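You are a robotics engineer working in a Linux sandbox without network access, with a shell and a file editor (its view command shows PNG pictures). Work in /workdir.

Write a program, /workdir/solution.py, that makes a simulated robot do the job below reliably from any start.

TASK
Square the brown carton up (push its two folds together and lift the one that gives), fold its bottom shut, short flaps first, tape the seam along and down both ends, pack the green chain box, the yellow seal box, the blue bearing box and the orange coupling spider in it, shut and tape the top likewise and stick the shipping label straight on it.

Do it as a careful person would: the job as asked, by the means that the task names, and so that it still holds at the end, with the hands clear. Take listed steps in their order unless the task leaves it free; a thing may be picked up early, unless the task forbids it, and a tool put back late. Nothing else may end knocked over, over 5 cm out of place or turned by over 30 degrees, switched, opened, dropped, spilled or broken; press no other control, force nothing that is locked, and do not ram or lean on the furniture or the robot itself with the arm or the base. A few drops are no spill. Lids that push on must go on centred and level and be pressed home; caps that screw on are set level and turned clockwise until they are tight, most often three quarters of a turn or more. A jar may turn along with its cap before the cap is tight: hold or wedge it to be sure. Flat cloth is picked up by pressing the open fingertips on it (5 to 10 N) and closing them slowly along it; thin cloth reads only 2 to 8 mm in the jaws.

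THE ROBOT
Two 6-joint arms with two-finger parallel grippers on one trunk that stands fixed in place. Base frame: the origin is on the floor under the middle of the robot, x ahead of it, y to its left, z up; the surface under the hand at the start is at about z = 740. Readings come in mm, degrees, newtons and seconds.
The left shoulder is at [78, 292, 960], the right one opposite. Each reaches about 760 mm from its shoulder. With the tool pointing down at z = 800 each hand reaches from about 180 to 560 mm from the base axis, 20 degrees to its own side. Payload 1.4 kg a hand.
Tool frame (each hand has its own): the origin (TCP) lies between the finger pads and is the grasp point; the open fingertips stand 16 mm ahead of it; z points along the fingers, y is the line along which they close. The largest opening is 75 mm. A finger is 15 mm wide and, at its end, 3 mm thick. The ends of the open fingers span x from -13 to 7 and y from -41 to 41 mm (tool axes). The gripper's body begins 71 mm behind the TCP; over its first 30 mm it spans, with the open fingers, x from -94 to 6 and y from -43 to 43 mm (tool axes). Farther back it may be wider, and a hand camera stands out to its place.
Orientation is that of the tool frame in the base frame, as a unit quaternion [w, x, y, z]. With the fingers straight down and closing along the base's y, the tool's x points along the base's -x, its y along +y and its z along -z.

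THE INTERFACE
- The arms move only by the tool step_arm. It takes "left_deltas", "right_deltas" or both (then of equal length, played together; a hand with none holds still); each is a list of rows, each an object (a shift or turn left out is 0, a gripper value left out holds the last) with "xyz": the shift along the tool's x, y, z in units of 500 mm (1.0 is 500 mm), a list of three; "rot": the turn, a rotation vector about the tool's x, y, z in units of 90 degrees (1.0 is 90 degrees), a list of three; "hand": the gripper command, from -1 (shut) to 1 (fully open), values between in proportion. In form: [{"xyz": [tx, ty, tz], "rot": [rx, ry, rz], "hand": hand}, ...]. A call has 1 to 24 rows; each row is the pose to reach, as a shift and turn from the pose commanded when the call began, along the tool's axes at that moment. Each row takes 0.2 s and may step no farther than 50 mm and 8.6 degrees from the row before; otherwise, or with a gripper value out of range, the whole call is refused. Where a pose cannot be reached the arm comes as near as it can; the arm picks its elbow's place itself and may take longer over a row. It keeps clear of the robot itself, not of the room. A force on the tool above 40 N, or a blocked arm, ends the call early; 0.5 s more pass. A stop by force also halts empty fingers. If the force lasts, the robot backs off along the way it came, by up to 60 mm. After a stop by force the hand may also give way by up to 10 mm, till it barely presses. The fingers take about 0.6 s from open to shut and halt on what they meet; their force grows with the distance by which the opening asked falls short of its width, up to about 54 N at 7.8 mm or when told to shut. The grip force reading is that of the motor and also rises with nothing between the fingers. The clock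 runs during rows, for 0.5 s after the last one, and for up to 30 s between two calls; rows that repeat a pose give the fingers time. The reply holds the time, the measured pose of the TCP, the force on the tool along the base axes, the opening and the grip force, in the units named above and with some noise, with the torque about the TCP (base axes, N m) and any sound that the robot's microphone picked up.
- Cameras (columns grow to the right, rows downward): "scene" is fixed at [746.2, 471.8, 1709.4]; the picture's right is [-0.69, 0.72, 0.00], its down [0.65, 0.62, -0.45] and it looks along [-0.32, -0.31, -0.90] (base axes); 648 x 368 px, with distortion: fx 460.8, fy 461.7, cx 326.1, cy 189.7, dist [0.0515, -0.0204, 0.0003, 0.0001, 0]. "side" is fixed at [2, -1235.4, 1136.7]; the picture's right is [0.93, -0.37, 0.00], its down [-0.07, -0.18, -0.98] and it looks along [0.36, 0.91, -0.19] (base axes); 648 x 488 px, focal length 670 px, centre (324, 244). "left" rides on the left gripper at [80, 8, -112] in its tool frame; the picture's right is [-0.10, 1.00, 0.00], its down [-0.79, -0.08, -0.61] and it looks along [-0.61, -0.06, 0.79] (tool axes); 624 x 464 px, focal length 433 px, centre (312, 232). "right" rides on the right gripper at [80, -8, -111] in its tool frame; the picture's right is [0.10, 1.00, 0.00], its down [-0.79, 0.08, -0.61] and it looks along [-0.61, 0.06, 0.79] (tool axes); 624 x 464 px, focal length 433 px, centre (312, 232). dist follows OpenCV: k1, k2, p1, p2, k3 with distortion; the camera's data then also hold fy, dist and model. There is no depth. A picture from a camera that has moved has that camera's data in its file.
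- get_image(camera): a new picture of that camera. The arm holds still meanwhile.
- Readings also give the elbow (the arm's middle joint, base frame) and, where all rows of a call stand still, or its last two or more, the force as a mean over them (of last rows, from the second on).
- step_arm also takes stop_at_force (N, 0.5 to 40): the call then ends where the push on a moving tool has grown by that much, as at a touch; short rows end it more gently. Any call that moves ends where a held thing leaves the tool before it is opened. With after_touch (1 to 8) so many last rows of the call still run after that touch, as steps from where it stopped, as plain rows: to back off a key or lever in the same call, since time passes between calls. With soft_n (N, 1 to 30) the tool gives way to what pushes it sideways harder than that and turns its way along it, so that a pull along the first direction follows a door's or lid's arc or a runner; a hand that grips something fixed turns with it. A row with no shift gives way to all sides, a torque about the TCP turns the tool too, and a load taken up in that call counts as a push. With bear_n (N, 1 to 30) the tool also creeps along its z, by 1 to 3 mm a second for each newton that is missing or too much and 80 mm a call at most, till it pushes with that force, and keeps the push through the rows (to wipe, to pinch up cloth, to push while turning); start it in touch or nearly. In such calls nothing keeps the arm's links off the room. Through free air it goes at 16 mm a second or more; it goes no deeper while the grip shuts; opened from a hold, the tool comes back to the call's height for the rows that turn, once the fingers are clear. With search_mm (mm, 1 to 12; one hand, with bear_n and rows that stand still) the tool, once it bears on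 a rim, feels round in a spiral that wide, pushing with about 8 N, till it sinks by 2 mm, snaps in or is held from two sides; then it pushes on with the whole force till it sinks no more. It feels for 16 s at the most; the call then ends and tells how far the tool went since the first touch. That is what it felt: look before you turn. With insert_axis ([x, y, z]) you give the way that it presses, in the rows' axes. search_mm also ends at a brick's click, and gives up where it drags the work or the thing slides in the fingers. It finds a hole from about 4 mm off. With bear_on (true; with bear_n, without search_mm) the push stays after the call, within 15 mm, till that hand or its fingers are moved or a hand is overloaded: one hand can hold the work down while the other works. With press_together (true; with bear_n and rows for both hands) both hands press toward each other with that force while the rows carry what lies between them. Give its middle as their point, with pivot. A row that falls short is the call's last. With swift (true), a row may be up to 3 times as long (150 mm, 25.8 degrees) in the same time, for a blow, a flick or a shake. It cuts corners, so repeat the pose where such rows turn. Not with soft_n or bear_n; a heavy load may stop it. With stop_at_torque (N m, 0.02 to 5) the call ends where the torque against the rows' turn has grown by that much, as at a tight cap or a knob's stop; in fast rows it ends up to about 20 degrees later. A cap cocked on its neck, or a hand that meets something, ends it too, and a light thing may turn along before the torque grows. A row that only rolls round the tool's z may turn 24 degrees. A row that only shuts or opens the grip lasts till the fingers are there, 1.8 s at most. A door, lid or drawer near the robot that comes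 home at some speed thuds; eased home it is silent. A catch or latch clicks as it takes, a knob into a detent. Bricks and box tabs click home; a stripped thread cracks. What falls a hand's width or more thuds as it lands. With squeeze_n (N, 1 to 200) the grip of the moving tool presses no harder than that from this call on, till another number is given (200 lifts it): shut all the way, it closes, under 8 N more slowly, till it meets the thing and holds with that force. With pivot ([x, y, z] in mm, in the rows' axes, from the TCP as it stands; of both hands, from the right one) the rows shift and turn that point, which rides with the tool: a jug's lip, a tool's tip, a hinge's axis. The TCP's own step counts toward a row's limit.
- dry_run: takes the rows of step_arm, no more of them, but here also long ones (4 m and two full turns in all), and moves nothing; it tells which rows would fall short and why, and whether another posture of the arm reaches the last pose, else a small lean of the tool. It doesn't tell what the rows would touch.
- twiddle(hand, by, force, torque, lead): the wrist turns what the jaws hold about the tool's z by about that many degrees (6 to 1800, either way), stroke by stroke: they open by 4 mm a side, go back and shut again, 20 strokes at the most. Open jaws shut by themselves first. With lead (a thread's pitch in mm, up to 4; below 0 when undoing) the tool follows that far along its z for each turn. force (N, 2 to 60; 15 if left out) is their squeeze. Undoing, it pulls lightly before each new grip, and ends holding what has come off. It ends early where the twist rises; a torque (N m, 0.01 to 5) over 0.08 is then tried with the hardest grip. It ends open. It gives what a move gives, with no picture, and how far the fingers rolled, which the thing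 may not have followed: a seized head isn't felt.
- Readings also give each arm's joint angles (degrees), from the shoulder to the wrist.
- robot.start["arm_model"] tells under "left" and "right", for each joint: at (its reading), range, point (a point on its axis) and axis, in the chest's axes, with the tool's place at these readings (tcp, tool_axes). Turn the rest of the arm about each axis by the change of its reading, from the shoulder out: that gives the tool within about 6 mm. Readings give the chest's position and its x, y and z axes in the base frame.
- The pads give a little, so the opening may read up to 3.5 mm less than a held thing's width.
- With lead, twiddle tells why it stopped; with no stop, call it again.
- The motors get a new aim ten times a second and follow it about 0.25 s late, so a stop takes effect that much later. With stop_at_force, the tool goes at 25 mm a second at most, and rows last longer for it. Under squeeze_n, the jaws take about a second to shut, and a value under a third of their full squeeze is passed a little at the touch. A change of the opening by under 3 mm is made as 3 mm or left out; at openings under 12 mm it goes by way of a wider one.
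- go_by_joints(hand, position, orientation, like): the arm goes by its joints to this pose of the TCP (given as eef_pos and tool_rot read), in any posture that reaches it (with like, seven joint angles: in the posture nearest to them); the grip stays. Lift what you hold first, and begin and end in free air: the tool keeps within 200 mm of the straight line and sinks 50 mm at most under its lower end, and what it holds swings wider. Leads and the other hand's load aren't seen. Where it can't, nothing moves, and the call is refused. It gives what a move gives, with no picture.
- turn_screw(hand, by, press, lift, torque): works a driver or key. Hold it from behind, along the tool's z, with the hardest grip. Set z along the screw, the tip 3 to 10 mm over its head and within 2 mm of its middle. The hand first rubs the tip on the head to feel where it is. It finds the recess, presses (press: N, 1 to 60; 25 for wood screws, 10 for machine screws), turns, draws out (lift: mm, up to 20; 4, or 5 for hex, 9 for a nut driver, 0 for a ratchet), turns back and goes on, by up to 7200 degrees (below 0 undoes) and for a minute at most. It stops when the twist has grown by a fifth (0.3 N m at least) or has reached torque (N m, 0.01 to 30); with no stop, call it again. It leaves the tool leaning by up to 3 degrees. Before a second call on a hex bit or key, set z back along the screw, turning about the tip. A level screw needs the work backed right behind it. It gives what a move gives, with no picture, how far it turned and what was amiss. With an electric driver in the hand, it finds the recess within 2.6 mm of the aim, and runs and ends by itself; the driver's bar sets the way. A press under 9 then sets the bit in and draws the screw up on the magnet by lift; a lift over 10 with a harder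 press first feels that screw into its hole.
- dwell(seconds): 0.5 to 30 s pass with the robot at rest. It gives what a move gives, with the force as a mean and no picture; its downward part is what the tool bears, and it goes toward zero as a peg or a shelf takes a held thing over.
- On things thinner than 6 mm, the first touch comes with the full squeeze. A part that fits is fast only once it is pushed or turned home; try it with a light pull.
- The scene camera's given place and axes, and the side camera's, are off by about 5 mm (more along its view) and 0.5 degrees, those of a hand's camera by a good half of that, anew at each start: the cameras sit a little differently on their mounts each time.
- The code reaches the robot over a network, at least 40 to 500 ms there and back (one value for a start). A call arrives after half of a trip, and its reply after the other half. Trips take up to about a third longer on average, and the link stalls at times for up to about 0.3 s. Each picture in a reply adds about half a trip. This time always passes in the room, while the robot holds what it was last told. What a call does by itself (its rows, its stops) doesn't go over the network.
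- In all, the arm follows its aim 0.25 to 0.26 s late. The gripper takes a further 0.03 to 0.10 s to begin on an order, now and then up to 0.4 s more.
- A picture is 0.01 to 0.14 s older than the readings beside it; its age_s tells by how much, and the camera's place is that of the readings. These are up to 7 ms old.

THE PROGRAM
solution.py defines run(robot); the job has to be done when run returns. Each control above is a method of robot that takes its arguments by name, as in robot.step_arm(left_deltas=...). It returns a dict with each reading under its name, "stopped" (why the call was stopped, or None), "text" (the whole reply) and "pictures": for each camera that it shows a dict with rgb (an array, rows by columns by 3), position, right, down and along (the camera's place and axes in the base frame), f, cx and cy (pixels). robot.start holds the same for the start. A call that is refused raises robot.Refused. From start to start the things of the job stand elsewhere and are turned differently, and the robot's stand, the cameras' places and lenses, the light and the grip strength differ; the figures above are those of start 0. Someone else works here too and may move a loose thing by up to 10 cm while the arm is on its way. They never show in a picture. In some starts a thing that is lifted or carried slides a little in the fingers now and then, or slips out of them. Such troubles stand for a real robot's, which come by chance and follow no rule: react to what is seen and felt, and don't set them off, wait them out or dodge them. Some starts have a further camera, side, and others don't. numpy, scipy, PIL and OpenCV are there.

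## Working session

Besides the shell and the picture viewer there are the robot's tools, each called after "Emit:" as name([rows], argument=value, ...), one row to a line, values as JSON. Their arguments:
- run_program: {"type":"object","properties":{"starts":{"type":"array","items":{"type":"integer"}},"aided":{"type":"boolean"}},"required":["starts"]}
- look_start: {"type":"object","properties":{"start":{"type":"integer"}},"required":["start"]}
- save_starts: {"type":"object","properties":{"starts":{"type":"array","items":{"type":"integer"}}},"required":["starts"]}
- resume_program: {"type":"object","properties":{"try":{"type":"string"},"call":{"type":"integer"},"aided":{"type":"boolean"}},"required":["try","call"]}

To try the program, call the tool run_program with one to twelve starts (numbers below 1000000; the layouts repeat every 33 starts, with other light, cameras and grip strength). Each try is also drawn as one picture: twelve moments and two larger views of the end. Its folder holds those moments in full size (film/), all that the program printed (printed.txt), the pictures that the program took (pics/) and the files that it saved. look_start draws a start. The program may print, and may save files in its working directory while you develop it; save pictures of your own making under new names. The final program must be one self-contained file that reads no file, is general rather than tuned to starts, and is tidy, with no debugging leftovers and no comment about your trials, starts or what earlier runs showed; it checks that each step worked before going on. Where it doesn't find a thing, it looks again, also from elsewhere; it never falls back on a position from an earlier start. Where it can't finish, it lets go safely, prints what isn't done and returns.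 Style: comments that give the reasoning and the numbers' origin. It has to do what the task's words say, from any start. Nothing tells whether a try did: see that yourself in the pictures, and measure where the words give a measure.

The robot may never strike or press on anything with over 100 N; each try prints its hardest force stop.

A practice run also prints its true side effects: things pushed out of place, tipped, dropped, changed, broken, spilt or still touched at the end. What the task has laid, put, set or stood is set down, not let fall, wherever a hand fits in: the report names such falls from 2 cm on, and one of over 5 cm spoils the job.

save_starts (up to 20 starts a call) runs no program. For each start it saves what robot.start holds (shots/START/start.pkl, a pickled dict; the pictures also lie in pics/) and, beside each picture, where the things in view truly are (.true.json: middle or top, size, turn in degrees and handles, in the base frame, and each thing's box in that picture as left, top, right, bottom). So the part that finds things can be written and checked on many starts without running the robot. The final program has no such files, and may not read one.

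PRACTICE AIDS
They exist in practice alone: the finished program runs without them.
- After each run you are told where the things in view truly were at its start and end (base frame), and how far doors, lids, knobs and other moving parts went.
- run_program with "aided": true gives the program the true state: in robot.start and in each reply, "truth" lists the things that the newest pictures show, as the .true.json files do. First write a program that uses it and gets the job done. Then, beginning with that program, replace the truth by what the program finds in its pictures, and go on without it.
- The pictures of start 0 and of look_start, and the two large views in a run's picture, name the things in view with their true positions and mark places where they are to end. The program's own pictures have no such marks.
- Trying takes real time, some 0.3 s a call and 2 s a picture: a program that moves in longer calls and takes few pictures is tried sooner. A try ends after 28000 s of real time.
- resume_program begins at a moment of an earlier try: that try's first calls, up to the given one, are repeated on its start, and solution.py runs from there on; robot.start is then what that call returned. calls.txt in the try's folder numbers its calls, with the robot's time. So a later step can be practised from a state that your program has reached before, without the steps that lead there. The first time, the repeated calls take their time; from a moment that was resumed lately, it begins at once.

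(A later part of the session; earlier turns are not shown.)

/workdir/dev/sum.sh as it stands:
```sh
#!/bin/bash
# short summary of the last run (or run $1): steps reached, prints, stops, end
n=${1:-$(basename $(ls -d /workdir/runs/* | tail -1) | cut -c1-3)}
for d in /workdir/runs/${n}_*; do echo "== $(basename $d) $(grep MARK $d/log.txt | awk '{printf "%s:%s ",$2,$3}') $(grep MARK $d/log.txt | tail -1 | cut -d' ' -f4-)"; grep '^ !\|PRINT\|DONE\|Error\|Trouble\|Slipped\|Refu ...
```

Emit:
run_program(starts=[70,213,246,266,204,233,258,209,242,206,220,222])

```text
start 70: the program ran to its end; ended at 1553 s after 752 calls; force stops 0; side effects: none; picture: runs/088_start70/film.png
truly, at the start (base frame, mm): brown carton middle [515.0, 165.0, 742.0], turned -78.0 degrees; green chain box middle [401.0, 597.0, 752.0], turned 5.0 degrees; brown carton inside top [471.0, 155.0, 819.0], turned -78.0 degrees; yellow seal box middle [431.0, 436.0, 755.0], turned -77.0 degrees; blue bearing box middle [577.0, 428.0, 750.0], turned 53.0 degrees; orange coupling spider middle [348.0, 313.0, 749.0], turned 66.0 degrees; shipping label middle [489.0, -338.0, 815.0], turned -101.0 degrees; brown carton back bottom flap middle [459.0, 0.0, 751.0], turned to 0.0 degrees (shut 90.0, open 0.0); brown carton right bottom flap middle [470.0, -29.0, 744.0], turned to -0.0 degrees (shut 90.0, open 0.0); brown carton front bottom flap middle [428.0, 146.0, 742.0], turned to 0.0 degrees (shut 90.0, open 0.0); brown carton left bottom flap middle [426.0, 176.0, 748.0], turned to 0.0 degrees (shut 90.0, open 0.0); brown carton back wall middle [546.0, 18.0, 751.0], turned to 178.0 degrees (shut 90.0, open 0.0); brown carton right wall middle [553.0, -12.0, 744.0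], turned to 2.0 degrees (shut 90.0, open 0.0); brown carton left wall middle [509.0, 194.0, 748.0], turned to 2.0 degrees (shut 90.0, open 0.0); red tape gun middle [548.0, -151.0, 769.0], turned 9.0 degrees; brown carton back top flap middle [633.0, 37.0, 751.0], turned to 0.0 degrees (shut 90.0, open 0.0)
truly, at the end (base frame, mm): brown carton middle [379.0, 84.0, 792.0], turned 39.0 degrees; green chain box middle [438.0, -18.0, 758.0], turned 37.0 degrees; brown carton inside top [427.0, 24.0, 748.0], turned 39.0 degrees; yellow seal box middle [411.0, 37.0, 762.0], turned -146.0 degrees; blue bearing box middle [411.0, 43.0, 787.0], turned 127.0 degrees; orange coupling spider middle [415.0, 38.0, 806.0], turned 38.0 degrees; shipping label middle [456.0, 6.0, 845.0], turned -50.0 degrees
truly, parts that move: brown carton back bottom flap turns from 90 (shut) to 0 (open) degrees: 0 at the start, 0 to 90.3 on the way, 90 at the end; brown carton right bottom flap turns from 90 (shut) to 0 (open) degrees: -0 at the start, -0 to 157.8 on the way, 89.7 at the end; brown carton front bottom flap turns from 90 (shut) to 0 (open) degrees: 0 at the start, -0.4 to 90.3 on the way, 90 at the end; brown carton left bottom flap turns from 90 (shut) to 0 (open) degrees: 0 at the start, 0 to 156.9 on the way, 89.7 at the end; brown carton back wall turns from 90 (shut) to 0 (open) degrees: 178 at the start, 45 to 178 on the way, 91.7 at the end; brown carton right wall turns from 90 (shut) to 0 (open) degrees: 2 at the start, 2 to 135 on the way, 88.3 at the end; brown carton left wall turns from 90 (shut) to 0 (open) degrees: 2 at the start, 2 to 135 on the way, 88.3 at the end; brown carton back top flap turns from 90 (shut) to 0 (open) degrees: 0 at the start, -4.1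 to 90.4 on the way, 90.3 at the end
Trying again: no free way for the left arm.

start 213: the program ran to its end; ended at 1598 s after 768 calls; force stops 0; side effects: none; picture: runs/088_start213/film.png
truly, at the start (base frame, mm): brown carton middle [465.0, 120.0, 742.0], turned -90.0 degrees; green chain box middle [552.0, 482.0, 752.0], turned -63.0 degrees; brown carton inside top [420.0, 120.0, 818.0], turned -90.0 degrees; yellow seal box middle [413.0, 514.0, 755.0], turned 1.0 degrees; blue bearing box middle [391.0, 333.0, 750.0], turned -109.0 degrees; orange coupling spider middle [615.0, 246.0, 749.0], turned 126.0 degrees; shipping label middle [545.0, -370.0, 815.0], turned -90.0 degrees; brown carton back bottom flap middle [376.0, -30.0, 751.0], turned to 0.0 degrees (shut 90.0, open 0.0); brown carton right bottom flap middle [380.0, -60.0, 744.0], turned to -0.0 degrees (shut 90.0, open 0.0); brown carton left bottom flap middle [380.0, 150.0, 748.0], turned to 0.0 degrees (shut 90.0, open 0.0); brown carton front bottom flap middle [376.0, 120.0, 742.0], turned to 0.0 degrees (shut 90.0, open 0.0); brown carton back wall middle [465.0, -30.0, 751.0], turned to 178.0 degrees (shut 90.0, open 0.0); brown carton left wall middle [465.0, 150.0, 748.0], turned to 2.0 degrees (shut 90.0, open 0.0); brown carton right wall middle [465.0, -60.0, 744.0], turned to 2.0 degrees (shut 90.0, open 0.0); brown carton left top flap middle [550.0, 150.0, 748.0], turned to 0.0 degrees (shut 90.0, open 0.0); brown carton back top flap middle [554.0, -30.0, 751.0], turned to 0.0 degrees (shut 90.0, open 0.0)
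truly, at the end (base frame, mm): brown carton middle [378.0, 75.0, 792.0], turned 37.0 degrees; green chain box middle [441.0, -29.0, 759.0], turned -145.0 degrees; brown carton inside top [425.0, 14.0, 748.0], turned 37.0 degrees; yellow seal box middle [409.0, 27.0, 762.0], turned 33.0 degrees; blue bearing box middle [415.0, 30.0, 787.0], turned 125.0 degrees; orange coupling spider middle [416.0, 29.0, 806.0], turned -144.0 degrees; shipping label middle [447.0, -5.0, 845.0], turned -52.0 degrees
truly, parts that move: brown carton back bottom flap turns from 90 (shut) to 0 (open) degrees: 0 at the start, 0 to 90.3 on the way, 90 at the end; brown carton right bottom flap turns from 90 (shut) to 0 (open) degrees: -0 at the start, -0 to 156.4 on the way, 89.7 at the end; brown carton left bottom flap turns from 90 (shut) to 0 (open) degrees: 0 at the start, 0 to 156.8 on the way, 89.7 at the end; brown carton front bottom flap turns from 90 (shut) to 0 (open) degrees: 0 at the start, -0.4 to 90.3 on the way, 90 at the end; brown carton back wall turns from 90 (shut) to 0 (open) degrees: 178 at the start, 45 to 178 on the way, 92.6 at the end; brown carton left wall turns from 90 (shut) to 0 (open) degrees: 2 at the start, 2 to 135 on the way, 87.4 at the end; brown carton right wall turns from 90 (shut) to 0 (open) degrees: 2 at the start, 2 to 135 on the way, 87.4 at the end; brown carton left top flap turns from 90 (shut) to 0 (open) degrees: 0 at the start, 0 to 163.6 on the way, 90.4 at the end
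Trying again: the green chain box slipped out of the fingers.

start 246: the program ran to its end; ended at 1685 s after 777 calls; force stops 0; side effects: none; picture: runs/088_start246/film.png
truly, at the start (base frame, mm): brown carton middle [465.0, 120.0, 742.0], turned -90.0 degrees; green chain box middle [552.0, 482.0, 752.0], turned -63.0 degrees; brown carton inside top [420.0, 120.0, 818.0], turned -90.0 degrees; yellow seal box middle [413.0, 514.0, 755.0], turned 1.0 degrees; blue bearing box middle [391.0, 333.0, 750.0], turned -109.0 degrees; orange coupling spider middle [615.0, 246.0, 749.0], turned 126.0 degrees; shipping label middle [545.0, -370.0, 815.0], turned -90.0 degrees; brown carton back bottom flap middle [376.0, -30.0, 751.0], turned to 0.0 degrees (shut 90.0, open 0.0); brown carton right bottom flap middle [380.0, -60.0, 744.0], turned to -0.0 degrees (shut 90.0, open 0.0); brown carton front bottom flap middle [376.0, 120.0, 742.0], turned to 0.0 degrees (shut 90.0, open 0.0); brown carton back wall middle [465.0, -30.0, 751.0], turned to 178.0 degrees (shut 90.0, open 0.0); brown carton right wall middle [465.0, -60.0, 744.0], turned to 2.0 degrees (shut 90.0, open 0.0); brown carton left bottom flap middle [380.0, 150.0, 748.0], turned to 0.0 degrees (shut 90.0, open 0.0); brown carton left wall middle [465.0, 150.0, 748.0], turned to 2.0 degrees (shut 90.0, open 0.0); brown carton back top flap middle [554.0, -30.0, 751.0], turned to 0.0 degrees (shut 90.0, open 0.0); red tape gun middle [484.0, -221.0, 769.0], turned 2.0 degrees
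truly, at the end (base frame, mm): brown carton middle [378.0, 74.0, 792.0], turned 38.0 degrees; green chain box middle [441.0, -29.0, 759.0], turned -144.0 degrees; brown carton inside top [426.0, 14.0, 748.0], turned 38.0 degrees; yellow seal box middle [411.0, 26.0, 762.0], turned 35.0 degrees; blue bearing box middle [417.0, 29.0, 787.0], turned 128.0 degrees; orange coupling spider middle [413.0, 31.0, 806.0], turned -142.0 degrees; shipping label middle [458.0, -1.0, 845.0], turned -52.0 degrees
truly, parts that move: brown carton back bottom flap turns from 90 (shut) to 0 (open) degrees: 0 at the start, 0 to 90.4 on the way, 90 at the end; brown carton right bottom flap turns from 90 (shut) to 0 (open) degrees: -0 at the start, -0 to 167.2 on the way, 89.7 at the end; brown carton front bottom flap turns from 90 (shut) to 0 (open) degrees: 0 at the start, -0.4 to 90.4 on the way, 90 at the end; brown carton back wall turns from 90 (shut) to 0 (open) degrees: 178 at the start, 45 to 178 on the way, 92.6 at the end; brown carton right wall turns from 90 (shut) to 0 (open) degrees: 2 at the start, 2 to 135 on the way, 87.4 at the end; brown carton left bottom flap turns from 90 (shut) to 0 (open) degrees: 0 at the start, 0 to 164.2 on the way, 89.7 at the end; brown carton left wall turns from 90 (shut) to 0 (open) degrees: 2 at the start, 2 to 135 on the way, 87.4 at the end; brown carton back top flap turns from 90 (shut) to 0 (open) degrees: 0 at the start, -2.3 to 90.4 on the way, 90.4 at the end

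start 266: the program ran to its end; ended at 1814 s after 772 calls; force stops 0; side effects: none; picture: runs/088_start266/film.png
truly, at the start (base frame, mm): brown carton middle [423.0, 76.0, 742.0], turned -88.0 degrees; green chain box middle [562.0, 421.0, 752.0], turned 30.0 degrees; brown carton inside top [379.0, 75.0, 818.0], turned -88.0 degrees; yellow seal box middle [439.0, 475.0, 755.0], turned 116.0 degrees; blue bearing box middle [494.0, 257.0, 750.0], turned -48.0 degrees; orange coupling spider middle [629.0, 299.0, 749.0], turned 4.0 degrees; shipping label middle [681.0, -441.0, 815.0], turned -84.0 degrees; brown carton back bottom flap middle [339.0, -76.0, 751.0], turned to 0.0 degrees (shut 90.0, open 0.0); brown carton right bottom flap middle [344.0, -106.0, 744.0], turned to -0.0 degrees (shut 90.0, open 0.0); brown carton front bottom flap middle [335.0, 73.0, 742.0], turned to 0.0 degrees (shut 90.0, open 0.0); brown carton back wall middle [428.0, -73.0, 751.0], turned to 178.0 degrees (shut 90.0, open 0.0); brown carton left bottom flap middle [338.0, 104.0, 748.0], turned to 0.0 degrees (shut 90.0, open 0.0); brown carton right wall middle [429.0, -104.0, 744.0], turned to 2.0 degrees (shut 90.0, open 0.0); brown carton left wall middle [422.0, 106.0, 748.0], turned to 2.0 degrees (shut 90.0, open 0.0); brown carton back top flap middle [517.0, -71.0, 751.0], turned to 0.0 degrees (shut 90.0, open 0.0); brown carton right top flap middle [514.0, -101.0, 744.0], turned to -0.0 degrees (shut 90.0, open 0.0)
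truly, at the end (base frame, mm): brown carton middle [393.0, 81.0, 792.0], turned 36.0 degrees; green chain box middle [449.0, -19.0, 758.0], turned -141.0 degrees; brown carton inside top [438.0, 19.0, 748.0], turned 36.0 degrees; yellow seal box middle [424.0, 34.0, 762.0], turned 33.0 degrees; blue bearing box middle [431.0, 36.0, 787.0], turned 35.0 degrees; orange coupling spider middle [428.0, 32.0, 806.0], turned -145.0 degrees; shipping label middle [466.0, -3.0, 845.0], turned -54.0 degrees
truly, parts that move: brown carton back bottom flap turns from 90 (shut) to 0 (open) degrees: 0 at the start, -0.9 to 90.3 on the way, 90 at the end; brown carton right bottom flap turns from 90 (shut) to 0 (open) degrees: -0 at the start, -0 to 157.5 on the way, 89.7 at the end; brown carton front bottom flap turns from 90 (shut) to 0 (open) degrees: 0 at the start, -0.7 to 90.3 on the way, 90 at the end; brown carton back wall turns from 90 (shut) to 0 (open) degrees: 178 at the start, 45 to 178 on the way, 92.6 at the end; brown carton left bottom flap turns from 90 (shut) to 0 (open) degrees: 0 at the start, 0 to 155.6 on the way, 89.7 at the end; brown carton right wall turns from 90 (shut) to 0 (open) degrees: 2 at the start, 2 to 135 on the way, 87.4 at the end; brown carton left wall turns from 90 (shut) to 0 (open) degrees: 2 at the start, 2 to 135 on the way, 87.4 at the end; brown carton back top flap turns from 90 (shut) to 0 (open) degrees: 0 at the start, -1.4 to 90.4 on the way, 90.3 at the end

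start 204: the program ran to its end; ended at 1835 s after 892 calls; force stops 0; side effects: none; picture: runs/088_start204/film.png
truly, at the start (base frame, mm): brown carton middle [449.0, 0.0, 742.0], turned -79.0 degrees; green chain box middle [682.0, 382.0, 752.0], turned 78.0 degrees; brown carton inside top [405.0, -8.0, 818.0], turned -79.0 degrees; yellow seal box middle [485.0, 348.0, 755.0], turned 56.0 degrees; blue bearing box middle [550.0, 192.0, 750.0], turned 45.0 degrees; orange coupling spider middle [705.0, 32.0, 749.0], turned -58.0 degrees; shipping label middle [562.0, -485.0, 815.0], turned -84.0 degrees; brown carton back bottom flap middle [390.0, -164.0, 751.0], turned to 0.0 degrees (shut 90.0, open 0.0); brown carton right bottom flap middle [400.0, -193.0, 744.0], turned to -0.0 degrees (shut 90.0, open 0.0); brown carton front bottom flap middle [362.0, -17.0, 742.0], turned to 0.0 degrees (shut 90.0, open 0.0); brown carton left bottom flap middle [360.0, 14.0, 748.0], turned to 0.0 degrees (shut 90.0, open 0.0); brown carton back wall middle [477.0, -147.0, 751.0], turned to 178.0 degrees (shut 90.0, open 0.0); brown carton right wall middle [483.0, -177.0, 744.0], turned to 2.0 degrees (shut 90.0, open 0.0); brown carton left wall middle [443.0, 29.0, 748.0], turned to 2.0 degrees (shut 90.0, open 0.0); brown carton back top flap middle [565.0, -131.0, 751.0], turned to 0.0 degrees (shut 90.0, open 0.0); brown carton front top flap middle [536.0, 17.0, 742.0], turned to 0.0 degrees (shut 90.0, open 0.0)
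truly, at the end (base frame, mm): brown carton middle [398.0, 79.0, 792.0], turned 38.0 degrees; green chain box middle [462.0, -23.0, 759.0], turned -143.0 degrees; brown carton inside top [446.0, 19.0, 748.0], turned 38.0 degrees; yellow seal box middle [429.0, 30.0, 762.0], turned -146.0 degrees; blue bearing box middle [438.0, 34.0, 787.0], turned 36.0 degrees; orange coupling spider middle [437.0, 32.0, 806.0], turned -82.0 degrees; shipping label middle [473.0, 4.0, 845.0], turned -51.0 degrees
truly, parts that move: brown carton back bottom flap turns from 90 (shut) to 0 (open) degrees: 0 at the start, -0.1 to 90.5 on the way, 90 at the end; brown carton right bottom flap turns from 90 (shut) to 0 (open) degrees: -0 at the start, -0 to 165.9 on the way, 89.7 at the end; brown carton front bottom flap turns from 90 (shut) to 0 (open) degrees: 0 at the start, -0.3 to 90.4 on the way, 90 at the end; brown carton left bottom flap turns from 90 (shut) to 0 (open) degrees: 0 at the start, 0 to 163.5 on the way, 89.7 at the end; brown carton back wall turns from 90 (shut) to 0 (open) degrees: 178 at the start, 45 to 178 on the way, 92.2 at the end; brown carton right wall turns from 90 (shut) to 0 (open) degrees: 2 at the start, 2 to 135 on the way, 87.8 at the end; brown carton left wall turns from 90 (shut) to 0 (open) degrees: 2 at the start, 2 to 135 on the way, 87.8 at the end; brown carton back top flap turns from 90 (shut) to 0 (open) degrees: 0 at the start, -2.4 to 90.4 on the way, 90.3 at the end

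start 233: the program ran to its end; ended at 1578 s after 761 calls; force stops 0; side effects: none; picture: runs/088_start233/film.png
truly, at the start (base frame, mm): brown carton middle [423.0, 76.0, 742.0], turned -88.0 degrees; green chain box middle [562.0, 421.0, 752.0], turned 30.0 degrees; brown carton inside top [379.0, 75.0, 818.0], turned -88.0 degrees; yellow seal box middle [439.0, 475.0, 755.0], turned 116.0 degrees; blue bearing box middle [494.0, 257.0, 750.0], turned -48.0 degrees; orange coupling spider middle [629.0, 299.0, 749.0], turned 4.0 degrees; shipping label middle [681.0, -441.0, 815.0], turned -84.0 degrees; brown carton back bottom flap middle [339.0, -76.0, 751.0], turned to 0.0 degrees (shut 90.0, open 0.0); brown carton right bottom flap middle [344.0, -106.0, 744.0], turned to -0.0 degrees (shut 90.0, open 0.0); brown carton front bottom flap middle [335.0, 73.0, 742.0], turned to 0.0 degrees (shut 90.0, open 0.0); brown carton left bottom flap middle [338.0, 104.0, 748.0], turned to 0.0 degrees (shut 90.0, open 0.0); brown carton back wall middle [428.0, -73.0, 751.0], turned to 178.0 degrees (shut 90.0, open 0.0); brown carton right wall middle [429.0, -104.0, 744.0], turned to 2.0 degrees (shut 90.0, open 0.0); brown carton left wall middle [422.0, 106.0, 748.0], turned to 2.0 degrees (shut 90.0, open 0.0); brown carton back top flap middle [517.0, -71.0, 751.0], turned to 0.0 degrees (shut 90.0, open 0.0); brown carton front top flap middle [512.0, 79.0, 742.0], turned to 0.0 degrees (shut 90.0, open 0.0)
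truly, at the end (base frame, mm): brown carton middle [389.0, 80.0, 792.0], turned 36.0 degrees; green chain box middle [447.0, -21.0, 759.0], turned -147.0 degrees; brown carton inside top [434.0, 18.0, 748.0], turned 36.0 degrees; yellow seal box middle [423.0, 35.0, 762.0], turned 32.0 degrees; blue bearing box middle [426.0, 35.0, 787.0], turned -146.0 degrees; orange coupling spider middle [428.0, 33.0, 806.0], turned -24.0 degrees; shipping label middle [458.0, -1.0, 845.0], turned -54.0 degrees
truly, parts that move: brown carton back bottom flap turns from 90 (shut) to 0 (open) degrees: 0 at the start, 0 to 90.4 on the way, 90 at the end; brown carton right bottom flap turns from 90 (shut) to 0 (open) degrees: -0 at the start, -0 to 164.2 on the way, 89.7 at the end; brown carton front bottom flap turns from 90 (shut) to 0 (open) degrees: 0 at the start, -0.3 to 90.4 on the way, 90 at the end; brown carton left bottom flap turns from 90 (shut) to 0 (open) degrees: 0 at the start, 0 to 167.4 on the way, 89.7 at the end; brown carton back wall turns from 90 (shut) to 0 (open) degrees: 178 at the start, 45 to 178 on the way, 92.6 at the end; brown carton right wall turns from 90 (shut) to 0 (open) degrees: 2 at the start, 2 to 135 on the way, 87.4 at the end; brown carton left wall turns from 90 (shut) to 0 (open) degrees: 2 at the start, 2 to 135 on the way, 87.4 at the end; brown carton back top flap turns from 90 (shut) to 0 (open) degrees: 0 at the start, -3.9 to 90.3 on the way, 90.3 at the end

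start 258: the program ran to its end; ended at 1958 s after 895 calls; force stops 1, the hardest at 40 N; side effects: none; picture: runs/088_start258/film.png
truly, at the start (base frame, mm): brown carton middle [438.0, -42.0, 742.0], turned 14.0 degrees; green chain box middle [623.0, 300.0, 752.0], turned 18.0 degrees; brown carton inside top [449.0, -85.0, 818.0], turned 14.0 degrees; yellow seal box middle [418.0, 353.0, 755.0], turned -114.0 degrees; blue bearing box middle [419.0, 143.0, 750.0], turned -178.0 degrees; orange coupling spider middle [580.0, 199.0, 749.0], turned 137.0 degrees; shipping label middle [422.0, -480.0, 815.0], turned -116.0 degrees; brown carton left bottom flap middle [429.0, -132.0, 748.0], turned to 0.0 degrees (shut 90.0, open 0.0); brown carton front bottom flap middle [459.0, -128.0, 742.0], turned to 0.0 degrees (shut 90.0, open 0.0); brown carton left wall middle [408.0, -49.0, 748.0], turned to 2.0 degrees (shut 90.0, open 0.0); red tape gun middle [470.0, -307.0, 769.0], turned 8.0 degrees; brown carton left top flap middle [388.0, 33.0, 748.0], turned to 0.0 degrees (shut 90.0, open 0.0); brown carton front top flap middle [416.0, 44.0, 742.0], turned to 0.0 degrees (shut 90.0, open 0.0); brown carton back bottom flap middle [605.0, -92.0, 751.0], turned to 0.0 degrees (shut 90.0, open 0.0); brown carton back wall middle [583.0, -5.0, 751.0], turned to 178.0 degrees (shut 90.0, open 0.0); brown carton right bottom flap middle [633.0, -80.0, 744.0], turned to -0.0 degrees (shut 90.0, open 0.0)
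truly, at the end (base frame, mm): brown carton middle [376.0, 80.0, 792.0], turned 36.0 degrees; green chain box middle [434.0, -23.0, 758.0], turned -142.0 degrees; brown carton inside top [421.0, 18.0, 748.0], turned 36.0 degrees; yellow seal box middle [406.0, 32.0, 762.0], turned -149.0 degrees; blue bearing box middle [413.0, 35.0, 787.0], turned 34.0 degrees; orange coupling spider middle [411.0, 29.0, 806.0], turned -87.0 degrees; shipping label middle [442.0, -3.0, 845.0], turned -55.0 degrees
truly, parts that move: brown carton left bottom flap turns from 90 (shut) to 0 (open) degrees: 0 at the start, 0 to 161.9 on the way, 89.7 at the end; brown carton front bottom flap turns from 90 (shut) to 0 (open) degrees: 0 at the start, -0.1 to 90.4 on the way, 90 at the end; brown carton left wall turns from 90 (shut) to 0 (open) degrees: 2 at the start, 2 to 135 on the way, 87.4 at the end; brown carton left top flap turns from 90 (shut) to 0 (open) degrees: 0 at the start, 0 to 164.3 on the way, 94.7 at the end; brown carton front top flap turns from 90 (shut) to 0 (open) degrees: 0 at the start, 0 to 90.4 on the way, 90.3 at the end; brown carton back bottom flap turns from 90 (shut) to 0 (open) degrees: 0 at the start, -0.3 to 90.4 on the way, 90 at the end; brown carton back wall turns from 90 (shut) to 0 (open) degrees: 178 at the start, 45 to 178 on the way, 92.6 at the end; brown carton right bottom flap turns from 90 (shut) to 0 (open) degrees: -0 at the start, -0 to 163.4 on the way, 89.7 at the end
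Trying again: the blue bearing box slipped out of the fingers.

start 209: the program ran to its end; ended at 1579 s after 784 calls; force stops 0; side effects: none; picture: runs/088_start209/film.png
truly, at the start (base frame, mm): brown carton middle [515.0, 70.0, 742.0], turned -90.0 degrees; green chain box middle [595.0, 366.0, 752.0], turned 170.0 degrees; brown carton inside top [470.0, 70.0, 818.0], turned -90.0 degrees; yellow seal box middle [476.0, 414.0, 755.0], turned 142.0 degrees; blue bearing box middle [394.0, 282.0, 750.0], turned -149.0 degrees; orange coupling spider middle [506.0, 245.0, 749.0], turned -13.0 degrees; shipping label middle [595.0, -420.0, 815.0], turned -90.0 degrees; brown carton back bottom flap middle [426.0, -80.0, 751.0], turned to 0.0 degrees (shut 90.0, open 0.0); brown carton right bottom flap middle [430.0, -110.0, 744.0], turned to -0.0 degrees (shut 90.0, open 0.0); brown carton front bottom flap middle [426.0, 70.0, 742.0], turned to 0.0 degrees (shut 90.0, open 0.0); brown carton left bottom flap middle [430.0, 100.0, 748.0], turned to 0.0 degrees (shut 90.0, open 0.0); brown carton back wall middle [515.0, -80.0, 751.0], turned to 178.0 degrees (shut 90.0, open 0.0); brown carton right wall middle [515.0, -110.0, 744.0], turned to 2.0 degrees (shut 90.0, open 0.0); brown carton left wall middle [515.0, 100.0, 748.0], turned to 2.0 degrees (shut 90.0, open 0.0); brown carton back top flap middle [604.0, -80.0, 751.0], turned to 0.0 degrees (shut 90.0, open 0.0); brown carton front top flap middle [604.0, 70.0, 742.0], turned to 0.0 degrees (shut 90.0, open 0.0)
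truly, at the end (base frame, mm): brown carton middle [399.0, 75.0, 792.0], turned 37.0 degrees; green chain box middle [457.0, -27.0, 759.0], turned 34.0 degrees; brown carton inside top [445.0, 14.0, 748.0], turned 37.0 degrees; yellow seal box middle [428.0, 28.0, 762.0], turned -147.0 degrees; blue bearing box middle [437.0, 32.0, 787.0], turned 35.0 degrees; orange coupling spider middle [439.0, 31.0, 806.0], turned 96.0 degrees; shipping label middle [463.0, -9.0, 845.0], turned -50.0 degrees
truly, parts that move: brown carton back bottom flap turns from 90 (shut) to 0 (open) degrees: 0 at the start, 0 to 90.3 on the way, 90 at the end; brown carton right bottom flap turns from 90 (shut) to 0 (open) degrees: -0 at the start, -0 to 159.9 on the way, 89.7 at the end; brown carton front bottom flap turns from 90 (shut) to 0 (open) degrees: 0 at the start, -0.1 to 90.3 on the way, 90 at the end; brown carton left bottom flap turns from 90 (shut) to 0 (open) degrees: 0 at the start, 0 to 160.8 on the way, 89.7 at the end; brown carton back wall turns from 90 (shut) to 0 (open) degrees: 178 at the start, 45 to 178 on the way, 92.6 at the end; brown carton right wall turns from 90 (shut) to 0 (open) degrees: 2 at the start, 2 to 135 on the way, 87.4 at the end; brown carton left wall turns from 90 (shut) to 0 (open) degrees: 2 at the start, 2 to 135 on the way, 87.4 at the end; brown carton back top flap turns from 90 (shut) to 0 (open) degrees: 0 at the start, -0.9 to 90.3 on the way, 90.3 at the end
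Trying again: the tape gun slipped out of the fingers.

start 242: the program ran to its end; ended at 1621 s after 742 calls; force stops 0; side effects: none; picture: runs/088_start242/film.png
truly, at the start (base frame, mm): brown carton middle [515.0, 70.0, 742.0], turned -90.0 degrees; green chain box middle [595.0, 366.0, 752.0], turned 170.0 degrees; brown carton inside top [470.0, 70.0, 818.0], turned -90.0 degrees; yellow seal box middle [476.0, 414.0, 755.0], turned 142.0 degrees; blue bearing box middle [394.0, 282.0, 750.0], turned -149.0 degrees; orange coupling spider middle [506.0, 245.0, 749.0], turned -13.0 degrees; shipping label middle [595.0, -420.0, 815.0], turned -90.0 degrees; brown carton back bottom flap middle [426.0, -80.0, 751.0], turned to 0.0 degrees (shut 90.0, open 0.0); brown carton right bottom flap middle [430.0, -110.0, 744.0], turned to -0.0 degrees (shut 90.0, open 0.0); brown carton front bottom flap middle [426.0, 70.0, 742.0], turned to 0.0 degrees (shut 90.0, open 0.0); brown carton left bottom flap middle [430.0, 100.0, 748.0], turned to 0.0 degrees (shut 90.0, open 0.0); brown carton back wall middle [515.0, -80.0, 751.0], turned to 178.0 degrees (shut 90.0, open 0.0); brown carton right wall middle [515.0, -110.0, 744.0], turned to 2.0 degrees (shut 90.0, open 0.0); brown carton left wall middle [515.0, 100.0, 748.0], turned to 2.0 degrees (shut 90.0, open 0.0); brown carton back top flap middle [604.0, -80.0, 751.0], turned to 0.0 degrees (shut 90.0, open 0.0); brown carton front top flap middle [604.0, 70.0, 742.0], turned to 0.0 degrees (shut 90.0, open 0.0)
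truly, at the end (base frame, mm): brown carton middle [397.0, 74.0, 792.0], turned 37.0 degrees; green chain box middle [460.0, -29.0, 759.0], turned 35.0 degrees; brown carton inside top [443.0, 13.0, 748.0], turned 37.0 degrees; yellow seal box middle [429.0, 25.0, 762.0], turned -146.0 degrees; blue bearing box middle [434.0, 26.0, 787.0], turned 37.0 degrees; orange coupling spider middle [435.0, 26.0, 806.0], turned 91.0 degrees; shipping label middle [473.0, -2.0, 845.0], turned -53.0 degrees
truly, parts that move: brown carton back bottom flap turns from 90 (shut) to 0 (open) degrees: 0 at the start, 0 to 90.3 on the way, 90 at the end; brown carton right bottom flap turns from 90 (shut) to 0 (open) degrees: -0 at the start, -0 to 159.2 on the way, 89.7 at the end; brown carton front bottom flap turns from 90 (shut) to 0 (open) degrees: 0 at the start, -0.1 to 90.3 on the way, 90 at the end; brown carton left bottom flap turns from 90 (shut) to 0 (open) degrees: 0 at the start, 0 to 156.8 on the way, 89.7 at the end; brown carton back wall turns from 90 (shut) to 0 (open) degrees: 178 at the start, 45 to 178 on the way, 92 at the end; brown carton right wall turns from 90 (shut) to 0 (open) degrees: 2 at the start, 2 to 135 on the way, 88 at the end; brown carton left wall turns from 90 (shut) to 0 (open) degrees: 2 at the start, 2 to 135 on the way, 88 at the end; brown carton back top flap turns from 90 (shut) to 0 (open) degrees: 0 at the start, -3 to 90.3 on the way, 90.3 at the end

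start 206: the program ran to its end; ended at 1907 s after 892 calls; force stops 0; side effects: none; picture: runs/088_start206/film.png
truly, at the start (base frame, mm): brown carton middle [297.0, -32.0, 742.0], turned -95.0 degrees; green chain box middle [547.0, 116.0, 752.0], turned -2.0 degrees; brown carton inside top [252.0, -28.0, 818.0], turned -95.0 degrees; yellow seal box middle [370.0, 307.0, 755.0], turned 163.0 degrees; blue bearing box middle [234.0, 352.0, 750.0], turned 132.0 degrees; orange coupling spider middle [307.0, 136.0, 749.0], turned -46.0 degrees; shipping label middle [408.0, -554.0, 815.0], turned -56.0 degrees; brown carton back wall middle [284.0, -182.0, 751.0], turned to 178.0 degrees (shut 90.0, open 0.0); brown carton back bottom flap middle [195.0, -174.0, 751.0], turned to 0.0 degrees (shut 90.0, open 0.0); brown carton right wall middle [281.0, -212.0, 744.0], turned to 2.0 degrees (shut 90.0, open 0.0); brown carton left wall middle [299.0, -2.0, 748.0], turned to 2.0 degrees (shut 90.0, open 0.0); brown carton front bottom flap middle [208.0, -25.0, 742.0], turned to 0.0 degrees (shut 90.0, open 0.0); brown carton right bottom flap middle [197.0, -204.0, 744.0], turned to -0.0 degrees (shut 90.0, open 0.0); brown carton left bottom flap middle [215.0, 5.0, 748.0], turned to 0.0 degrees (shut 90.0, open 0.0); brown carton back top flap middle [372.0, -189.0, 751.0], turned to 0.0 degrees (shut 90.0, open 0.0); brown carton left top flap middle [384.0, -10.0, 748.0], turned to 0.0 degrees (shut 90.0, open 0.0)
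truly, at the end (base frame, mm): brown carton middle [385.0, 76.0, 792.0], turned 38.0 degrees; green chain box middle [447.0, -24.0, 759.0], turned -147.0 degrees; brown carton inside top [432.0, 15.0, 748.0], turned 38.0 degrees; yellow seal box middle [416.0, 30.0, 762.0], turned 34.0 degrees; blue bearing box middle [424.0, 32.0, 787.0], turned -144.0 degrees; orange coupling spider middle [425.0, 32.0, 806.0], turned -143.0 degrees; shipping label middle [458.0, -1.0, 845.0], turned -52.0 degrees
truly, parts that move: brown carton back wall turns from 90 (shut) to 0 (open) degrees: 178 at the start, 45 to 178 on the way, 92.6 at the end; brown carton back bottom flap turns from 90 (shut) to 0 (open) degrees: 0 at the start, 0 to 90.3 on the way, 90 at the end; brown carton right wall turns from 90 (shut) to 0 (open) degrees: 2 at the start, 2 to 135 on the way, 87.4 at the end; brown carton left wall turns from 90 (shut) to 0 (open) degrees: 2 at the start, 2 to 135 on the way, 87.4 at the end; brown carton front bottom flap turns from 90 (shut) to 0 (open) degrees: 0 at the start, -0.4 to 90.3 on the way, 90 at the end; brown carton right bottom flap turns from 90 (shut) to 0 (open) degrees: -0 at the start, -0 to 154.4 on the way, 89.7 at the end; brown carton left bottom flap turns from 90 (shut) to 0 (open) degrees: 0 at the start, 0 to 155.6 on the way, 89.7 at the end; brown carton back top flap turns from 90 (shut) to 0 (open) degrees: 0 at the start, -2 to 90.4 on the way, 90.4 at the end

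start 220: the program ran to its end; ended at 1661 s after 824 calls; force stops 0; side effects: none; picture: runs/088_start220/film.png
truly, at the start (base frame, mm): brown carton middle [320.0, 69.0, 742.0], turned -85.0 degrees; green chain box middle [379.0, 255.0, 752.0], turned 178.0 degrees; brown carton inside top [275.0, 65.0, 818.0], turned -85.0 degrees; yellow seal box middle [531.0, 220.0, 755.0], turned 146.0 degrees; blue bearing box middle [270.0, 237.0, 750.0], turned 59.0 degrees; orange coupling spider middle [338.0, 387.0, 749.0], turned 88.0 degrees; shipping label middle [404.0, -489.0, 815.0], turned -79.0 degrees; brown carton back bottom flap middle [244.0, -88.0, 751.0], turned to 0.0 degrees (shut 90.0, open 0.0); brown carton back wall middle [333.0, -80.0, 751.0], turned to 178.0 degrees (shut 90.0, open 0.0); brown carton right bottom flap middle [251.0, -118.0, 744.0], turned to -0.0 degrees (shut 90.0, open 0.0); brown carton right wall middle [335.0, -111.0, 744.0], turned to 2.0 degrees (shut 90.0, open 0.0); brown carton front bottom flap middle [231.0, 61.0, 742.0], turned to 0.0 degrees (shut 90.0, open 0.0); brown carton left bottom flap middle [232.0, 91.0, 748.0], turned to 0.0 degrees (shut 90.0, open 0.0); brown carton back top flap middle [421.0, -73.0, 751.0], turned to 0.0 degrees (shut 90.0, open 0.0); brown carton left wall middle [317.0, 99.0, 748.0], turned to 2.0 degrees (shut 90.0, open 0.0); brown carton right top flap middle [420.0, -103.0, 744.0], turned to -0.0 degrees (shut 90.0, open 0.0)
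truly, at the end (base frame, mm): brown carton middle [383.0, 80.0, 792.0], turned 37.0 degrees; green chain box middle [438.0, -20.0, 758.0], turned 35.0 degrees; brown carton inside top [429.0, 18.0, 748.0], turned 37.0 degrees; yellow seal box middle [412.0, 35.0, 762.0], turned -147.0 degrees; blue bearing box middle [419.0, 37.0, 787.0], turned -55.0 degrees; orange coupling spider middle [420.0, 37.0, 806.0], turned -142.0 degrees; shipping label middle [453.0, 0.0, 845.0], turned -54.0 degrees
truly, parts that move: brown carton back bottom flap turns from 90 (shut) to 0 (open) degrees: 0 at the start, 0 to 90.4 on the way, 90 at the end; brown carton back wall turns from 90 (shut) to 0 (open) degrees: 178 at the start, 45 to 178 on the way, 92.3 at the end; brown carton right bottom flap turns from 90 (shut) to 0 (open) degrees: -0 at the start, -0 to 163.6 on the way, 89.7 at the end; brown carton right wall turns from 90 (shut) to 0 (open) degrees: 2 at the start, 2 to 135 on the way, 87.7 at the end; brown carton front bottom flap turns from 90 (shut) to 0 (open) degrees: 0 at the start, 0 to 90.4 on the way, 90 at the end; brown carton left bottom flap turns from 90 (shut) to 0 (open) degrees: 0 at the start, 0 to 166.3 on the way, 89.7 at the end; brown carton back top flap turns from 90 (shut) to 0 (open) degrees: 0 at the start, -3 to 90.3 on the way, 90.3 at the end; brown carton left wall turns from 90 (shut) to 0 (open) degrees: 2 at the start, 2 to 135 on the way, 87.7 at the end

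start 222: the program ran to its end; ended at 1675 s after 807 calls; force stops 0; side effects: none; picture: runs/088_start222/film.png
truly, at the start (base frame, mm): brown carton middle [451.0, 103.0, 742.0], turned 1.0 degrees; green chain box middle [467.0, 452.0, 752.0], turned -124.0 degrees; brown carton inside top [451.0, 58.0, 818.0], turned 1.0 degrees; yellow seal box middle [368.0, 556.0, 755.0], turned 92.0 degrees; blue bearing box middle [624.0, 274.0, 750.0], turned -42.0 degrees; orange coupling spider middle [334.0, 457.0, 749.0], turned -38.0 degrees; shipping label middle [584.0, -383.0, 815.0], turned -86.0 degrees; brown carton left bottom flap middle [422.0, 17.0, 748.0], turned to 0.0 degrees (shut 90.0, open 0.0); brown carton front bottom flap middle [452.0, 14.0, 742.0], turned to 0.0 degrees (shut 90.0, open 0.0); brown carton left wall middle [421.0, 102.0, 748.0], turned to 2.0 degrees (shut 90.0, open 0.0); brown carton left top flap middle [420.0, 187.0, 748.0], turned to 0.0 degrees (shut 90.0, open 0.0); red tape gun middle [493.0, -171.0, 769.0], turned 3.0 degrees; brown carton front top flap middle [450.0, 191.0, 742.0], turned to 0.0 degrees (shut 90.0, open 0.0); brown carton back bottom flap middle [602.0, 16.0, 751.0], turned to 0.0 degrees (shut 90.0, open 0.0); brown carton back wall middle [601.0, 104.0, 751.0], turned to 178.0 degrees (shut 90.0, open 0.0); brown carton right bottom flap middle [632.0, 20.0, 744.0], turned to -0.0 degrees (shut 90.0, open 0.0)
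truly, at the end (base frame, mm): brown carton middle [389.0, 79.0, 792.0], turned 36.0 degrees; green chain box middle [444.0, -27.0, 758.0], turned -146.0 degrees; brown carton inside top [434.0, 16.0, 748.0], turned 36.0 degrees; yellow seal box middle [421.0, 32.0, 762.0], turned 32.0 degrees; blue bearing box middle [424.0, 30.0, 787.0], turned -55.0 degrees; orange coupling spider middle [423.0, 31.0, 806.0], turned -147.0 degrees; shipping label middle [460.0, -1.0, 845.0], turned -55.0 degrees
truly, parts that move: brown carton left bottom flap turns from 90 (shut) to 0 (open) degrees: 0 at the start, 0 to 156.5 on the way, 89.7 at the end; brown carton front bottom flap turns from 90 (shut) to 0 (open) degrees: 0 at the start, 0 to 90.3 on the way, 90 at the end; brown carton left wall turns from 90 (shut) to 0 (open) degrees: 2 at the start, 2 to 135 on the way, 87.9 at the end; brown carton left top flap turns from 90 (shut) to 0 (open) degrees: 0 at the start, 0 to 152.5 on the way, 90 at the end; brown carton front top flap turns from 90 (shut) to 0 (open) degrees: 0 at the start, 0 to 90.3 on the way, 90.2 at the end; brown carton back bottom flap turns from 90 (shut) to 0 (open) degrees: 0 at the start, 0 to 90.3 on the way, 90 at the end; brown carton back wall turns from 90 (shut) to 0 (open) degrees: 178 at the start, 45 to 178 on the way, 92.1 at the end; brown carton right bottom flap turns from 90 (shut) to 0 (open) degrees: -0 at the start, -0.1 to 155.7 on the way, 89.7 at the end
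Trying again: the tape gun slipped out of the fingers.
```

```bash
cd /workdir; ls; ls runs | tail -30; dev/sum.sh 088 2>&1 | head -120
```

```text
__pycache__
dev
pics
runs
shots
solution.py
solution_077.py
src
src_072
src_073b
src_076
src_077
src_083
start0
077_start95
078_start86
079_start86
080_start86
081_start86
082_start86
083_start68
083_start70
083_start73
083_start75
083_start77
083_start79
083_start80
083_start81
083_start82
083_start83
083_start86
083_start96
088_start204
088_start206
088_start209
088_start213
088_start220
088_start222
088_start233
088_start242
088_start246
088_start258
088_start266
088_start70
== 088_start204 k0:58 k1:130 k2:159 k3:189 k4:202 k5:203 k6:227 k7:239 k8:281 k9:444 k10:475 k11:616 k12:630 k13:641 k14:655 k15:700 k16:779 k17:816 k18:864 k19:886  t=1828 real=1836
   bare_stretches 363 ['seam']
DONE [] 0 
== 088_start206 k0:172 k1:250 k2:276 k3:308 k4:321 k5:322 k6:333 k7:345 k8:390 k9:469 k10:496 k11:596 k12:610 k13:633 k14:647 k15:691 k16:773 k17:813 k18:864 k19:886  t=1896 real=1789
DONE [] 0 
== 088_start209 k0:56 k1:119 k2:144 k3:175 k4:188 k5:189 k6:201 k7:213 k8:257 k9:375 k10:400 k11:505 k12:518 k13:531 k14:543 k15:587 k16:668 k17:705 k18:756 k19:778  t=1571 real=1540
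 ! 268 tape_seam/bring_gun/go  6 (right hand): the held thing left the tool; the comma 
PRINT Trying again: the tape gun slipped out of the fingers.
DONE [] 0 
== 088_start213 k0:57 k1:102 k2:132 k3:163 k4:177 k5:178 k6:189 k7:201 k8:242 k9:320 k10:347 k11:481 k12:494 k13:519 k14:531 k15:572 k16:646 k17:686 k18:740 k19:762  t=1590 real=1539
 ! 373 tempt/pack/carry_in/set_aside/pick/shift  4 (left hand): the held thing left the tool; the comman 
PRINT Trying again: the green chain box slipped out of the fingers.
DONE [] 0 
== 088_start220 k0:112 k1:185 k2:211 k3:241 k4:253 k5:254 k6:279 k7:292 k8:334 k9:430 k10:454 k11:553 k12:566 k13:578 k14:590 k15:635 k16:711 k17:749 k18:796 k19:818  t=1652 real=1629
DONE [] 0 
== 088_start222 k0:58 k1:103 k2:201 k3:232 k4:244 k5:245 k6:256 k7:270 k8:312 k9:394 k10:422 k11:528 k12:542 k13:553 k14:567 k15:610 k16:692 k17:729 k18:779 k19:801  t=1666 real=1643
 ! 67 tempt/clear_the_way/set_aside/pick/shift  4 (right hand): the held thing left the tool; the comma 
PRINT Trying again: the tape gun slipped out of the fingers.
DONE [] 0 
== 088_start233 k0:58 k1:109 k2:138 k3:167 k4:179 k5:180 k6:207 k7:219 k8:260 k9:341 k10:367 k11:486 k12:499 k13:510 k14:523 k15:566 k16:645 k17:682 k18:734 k19:755  t=1570 real=1558
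DONE [] 0 
== 088_start242 k0:57 k1:123 k2:152 k3:181 k4:193 k5:194 k6:206 k7:220 k8:261 k9:340 k10:365 k11:468 k12:481 k13:494 k14:506 k15:552 k16:630 k17:668 k18:714 k19:736  t=1612 real=1592
DONE [] 0 
== 088_start246 k0:57 k1:106 k2:133 k3:161 k4:174 k5:175 k6:201 k7:213 k8:256 k9:333 k10:357 k11:485 k12:497 k13:523 k14:535 k15:578 k16:661 k17:695 k18:750 k19:771  t=1677 real=1661
 ! 415 pack/push_aside/move  
DONE [] 0 
== 088_start258 k0:57 k1:147 k2:247 k3:278 k4:291 k5:292 k6:318 k7:330 k8:374 k9:460 k10:495 k11:611 k12:624 k13:647 k14:659 k15:701 k16:780 k17:818 k18:867 k19:889  t=1949 real=1849
 ! 467 ain/<lambda>/stand/tip_over/move  3 (right hand): F  
 ! 568 pack/carry_in/stow/go  8 (left hand): the held thing left the tool; the comman 
PRINT Trying again: the blue bearing box slipped out of the fingers.
DONE [] 0 
== 088_start266 k0:58 k1:107 k2:134 k3:165 k4:177 k5:178 k6:189 k7:201 k8:243 k9:326 k10:353 k11:475 k12:487 k13:512 k14:525 k15:568 k16:654 k17:693 k18:744 k19:766  t=1804 real=1739
DONE [] 0 
== 088_start70 k0:57 k1:89 k2:148 k3:179 k4:191 k5:192 k6:206 k7:218 k8:262 k9:340 k10:364 k11:462 k12:475 k13:500 k14:512 k15:556 k16:633 k17:673 k18:724 k19:746  t=1546 real=1555
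PRINT Trying again: no free way for the left arm.
 ! 620 tape_seam/park_gun/put/grip  
DONE [] 0 
```

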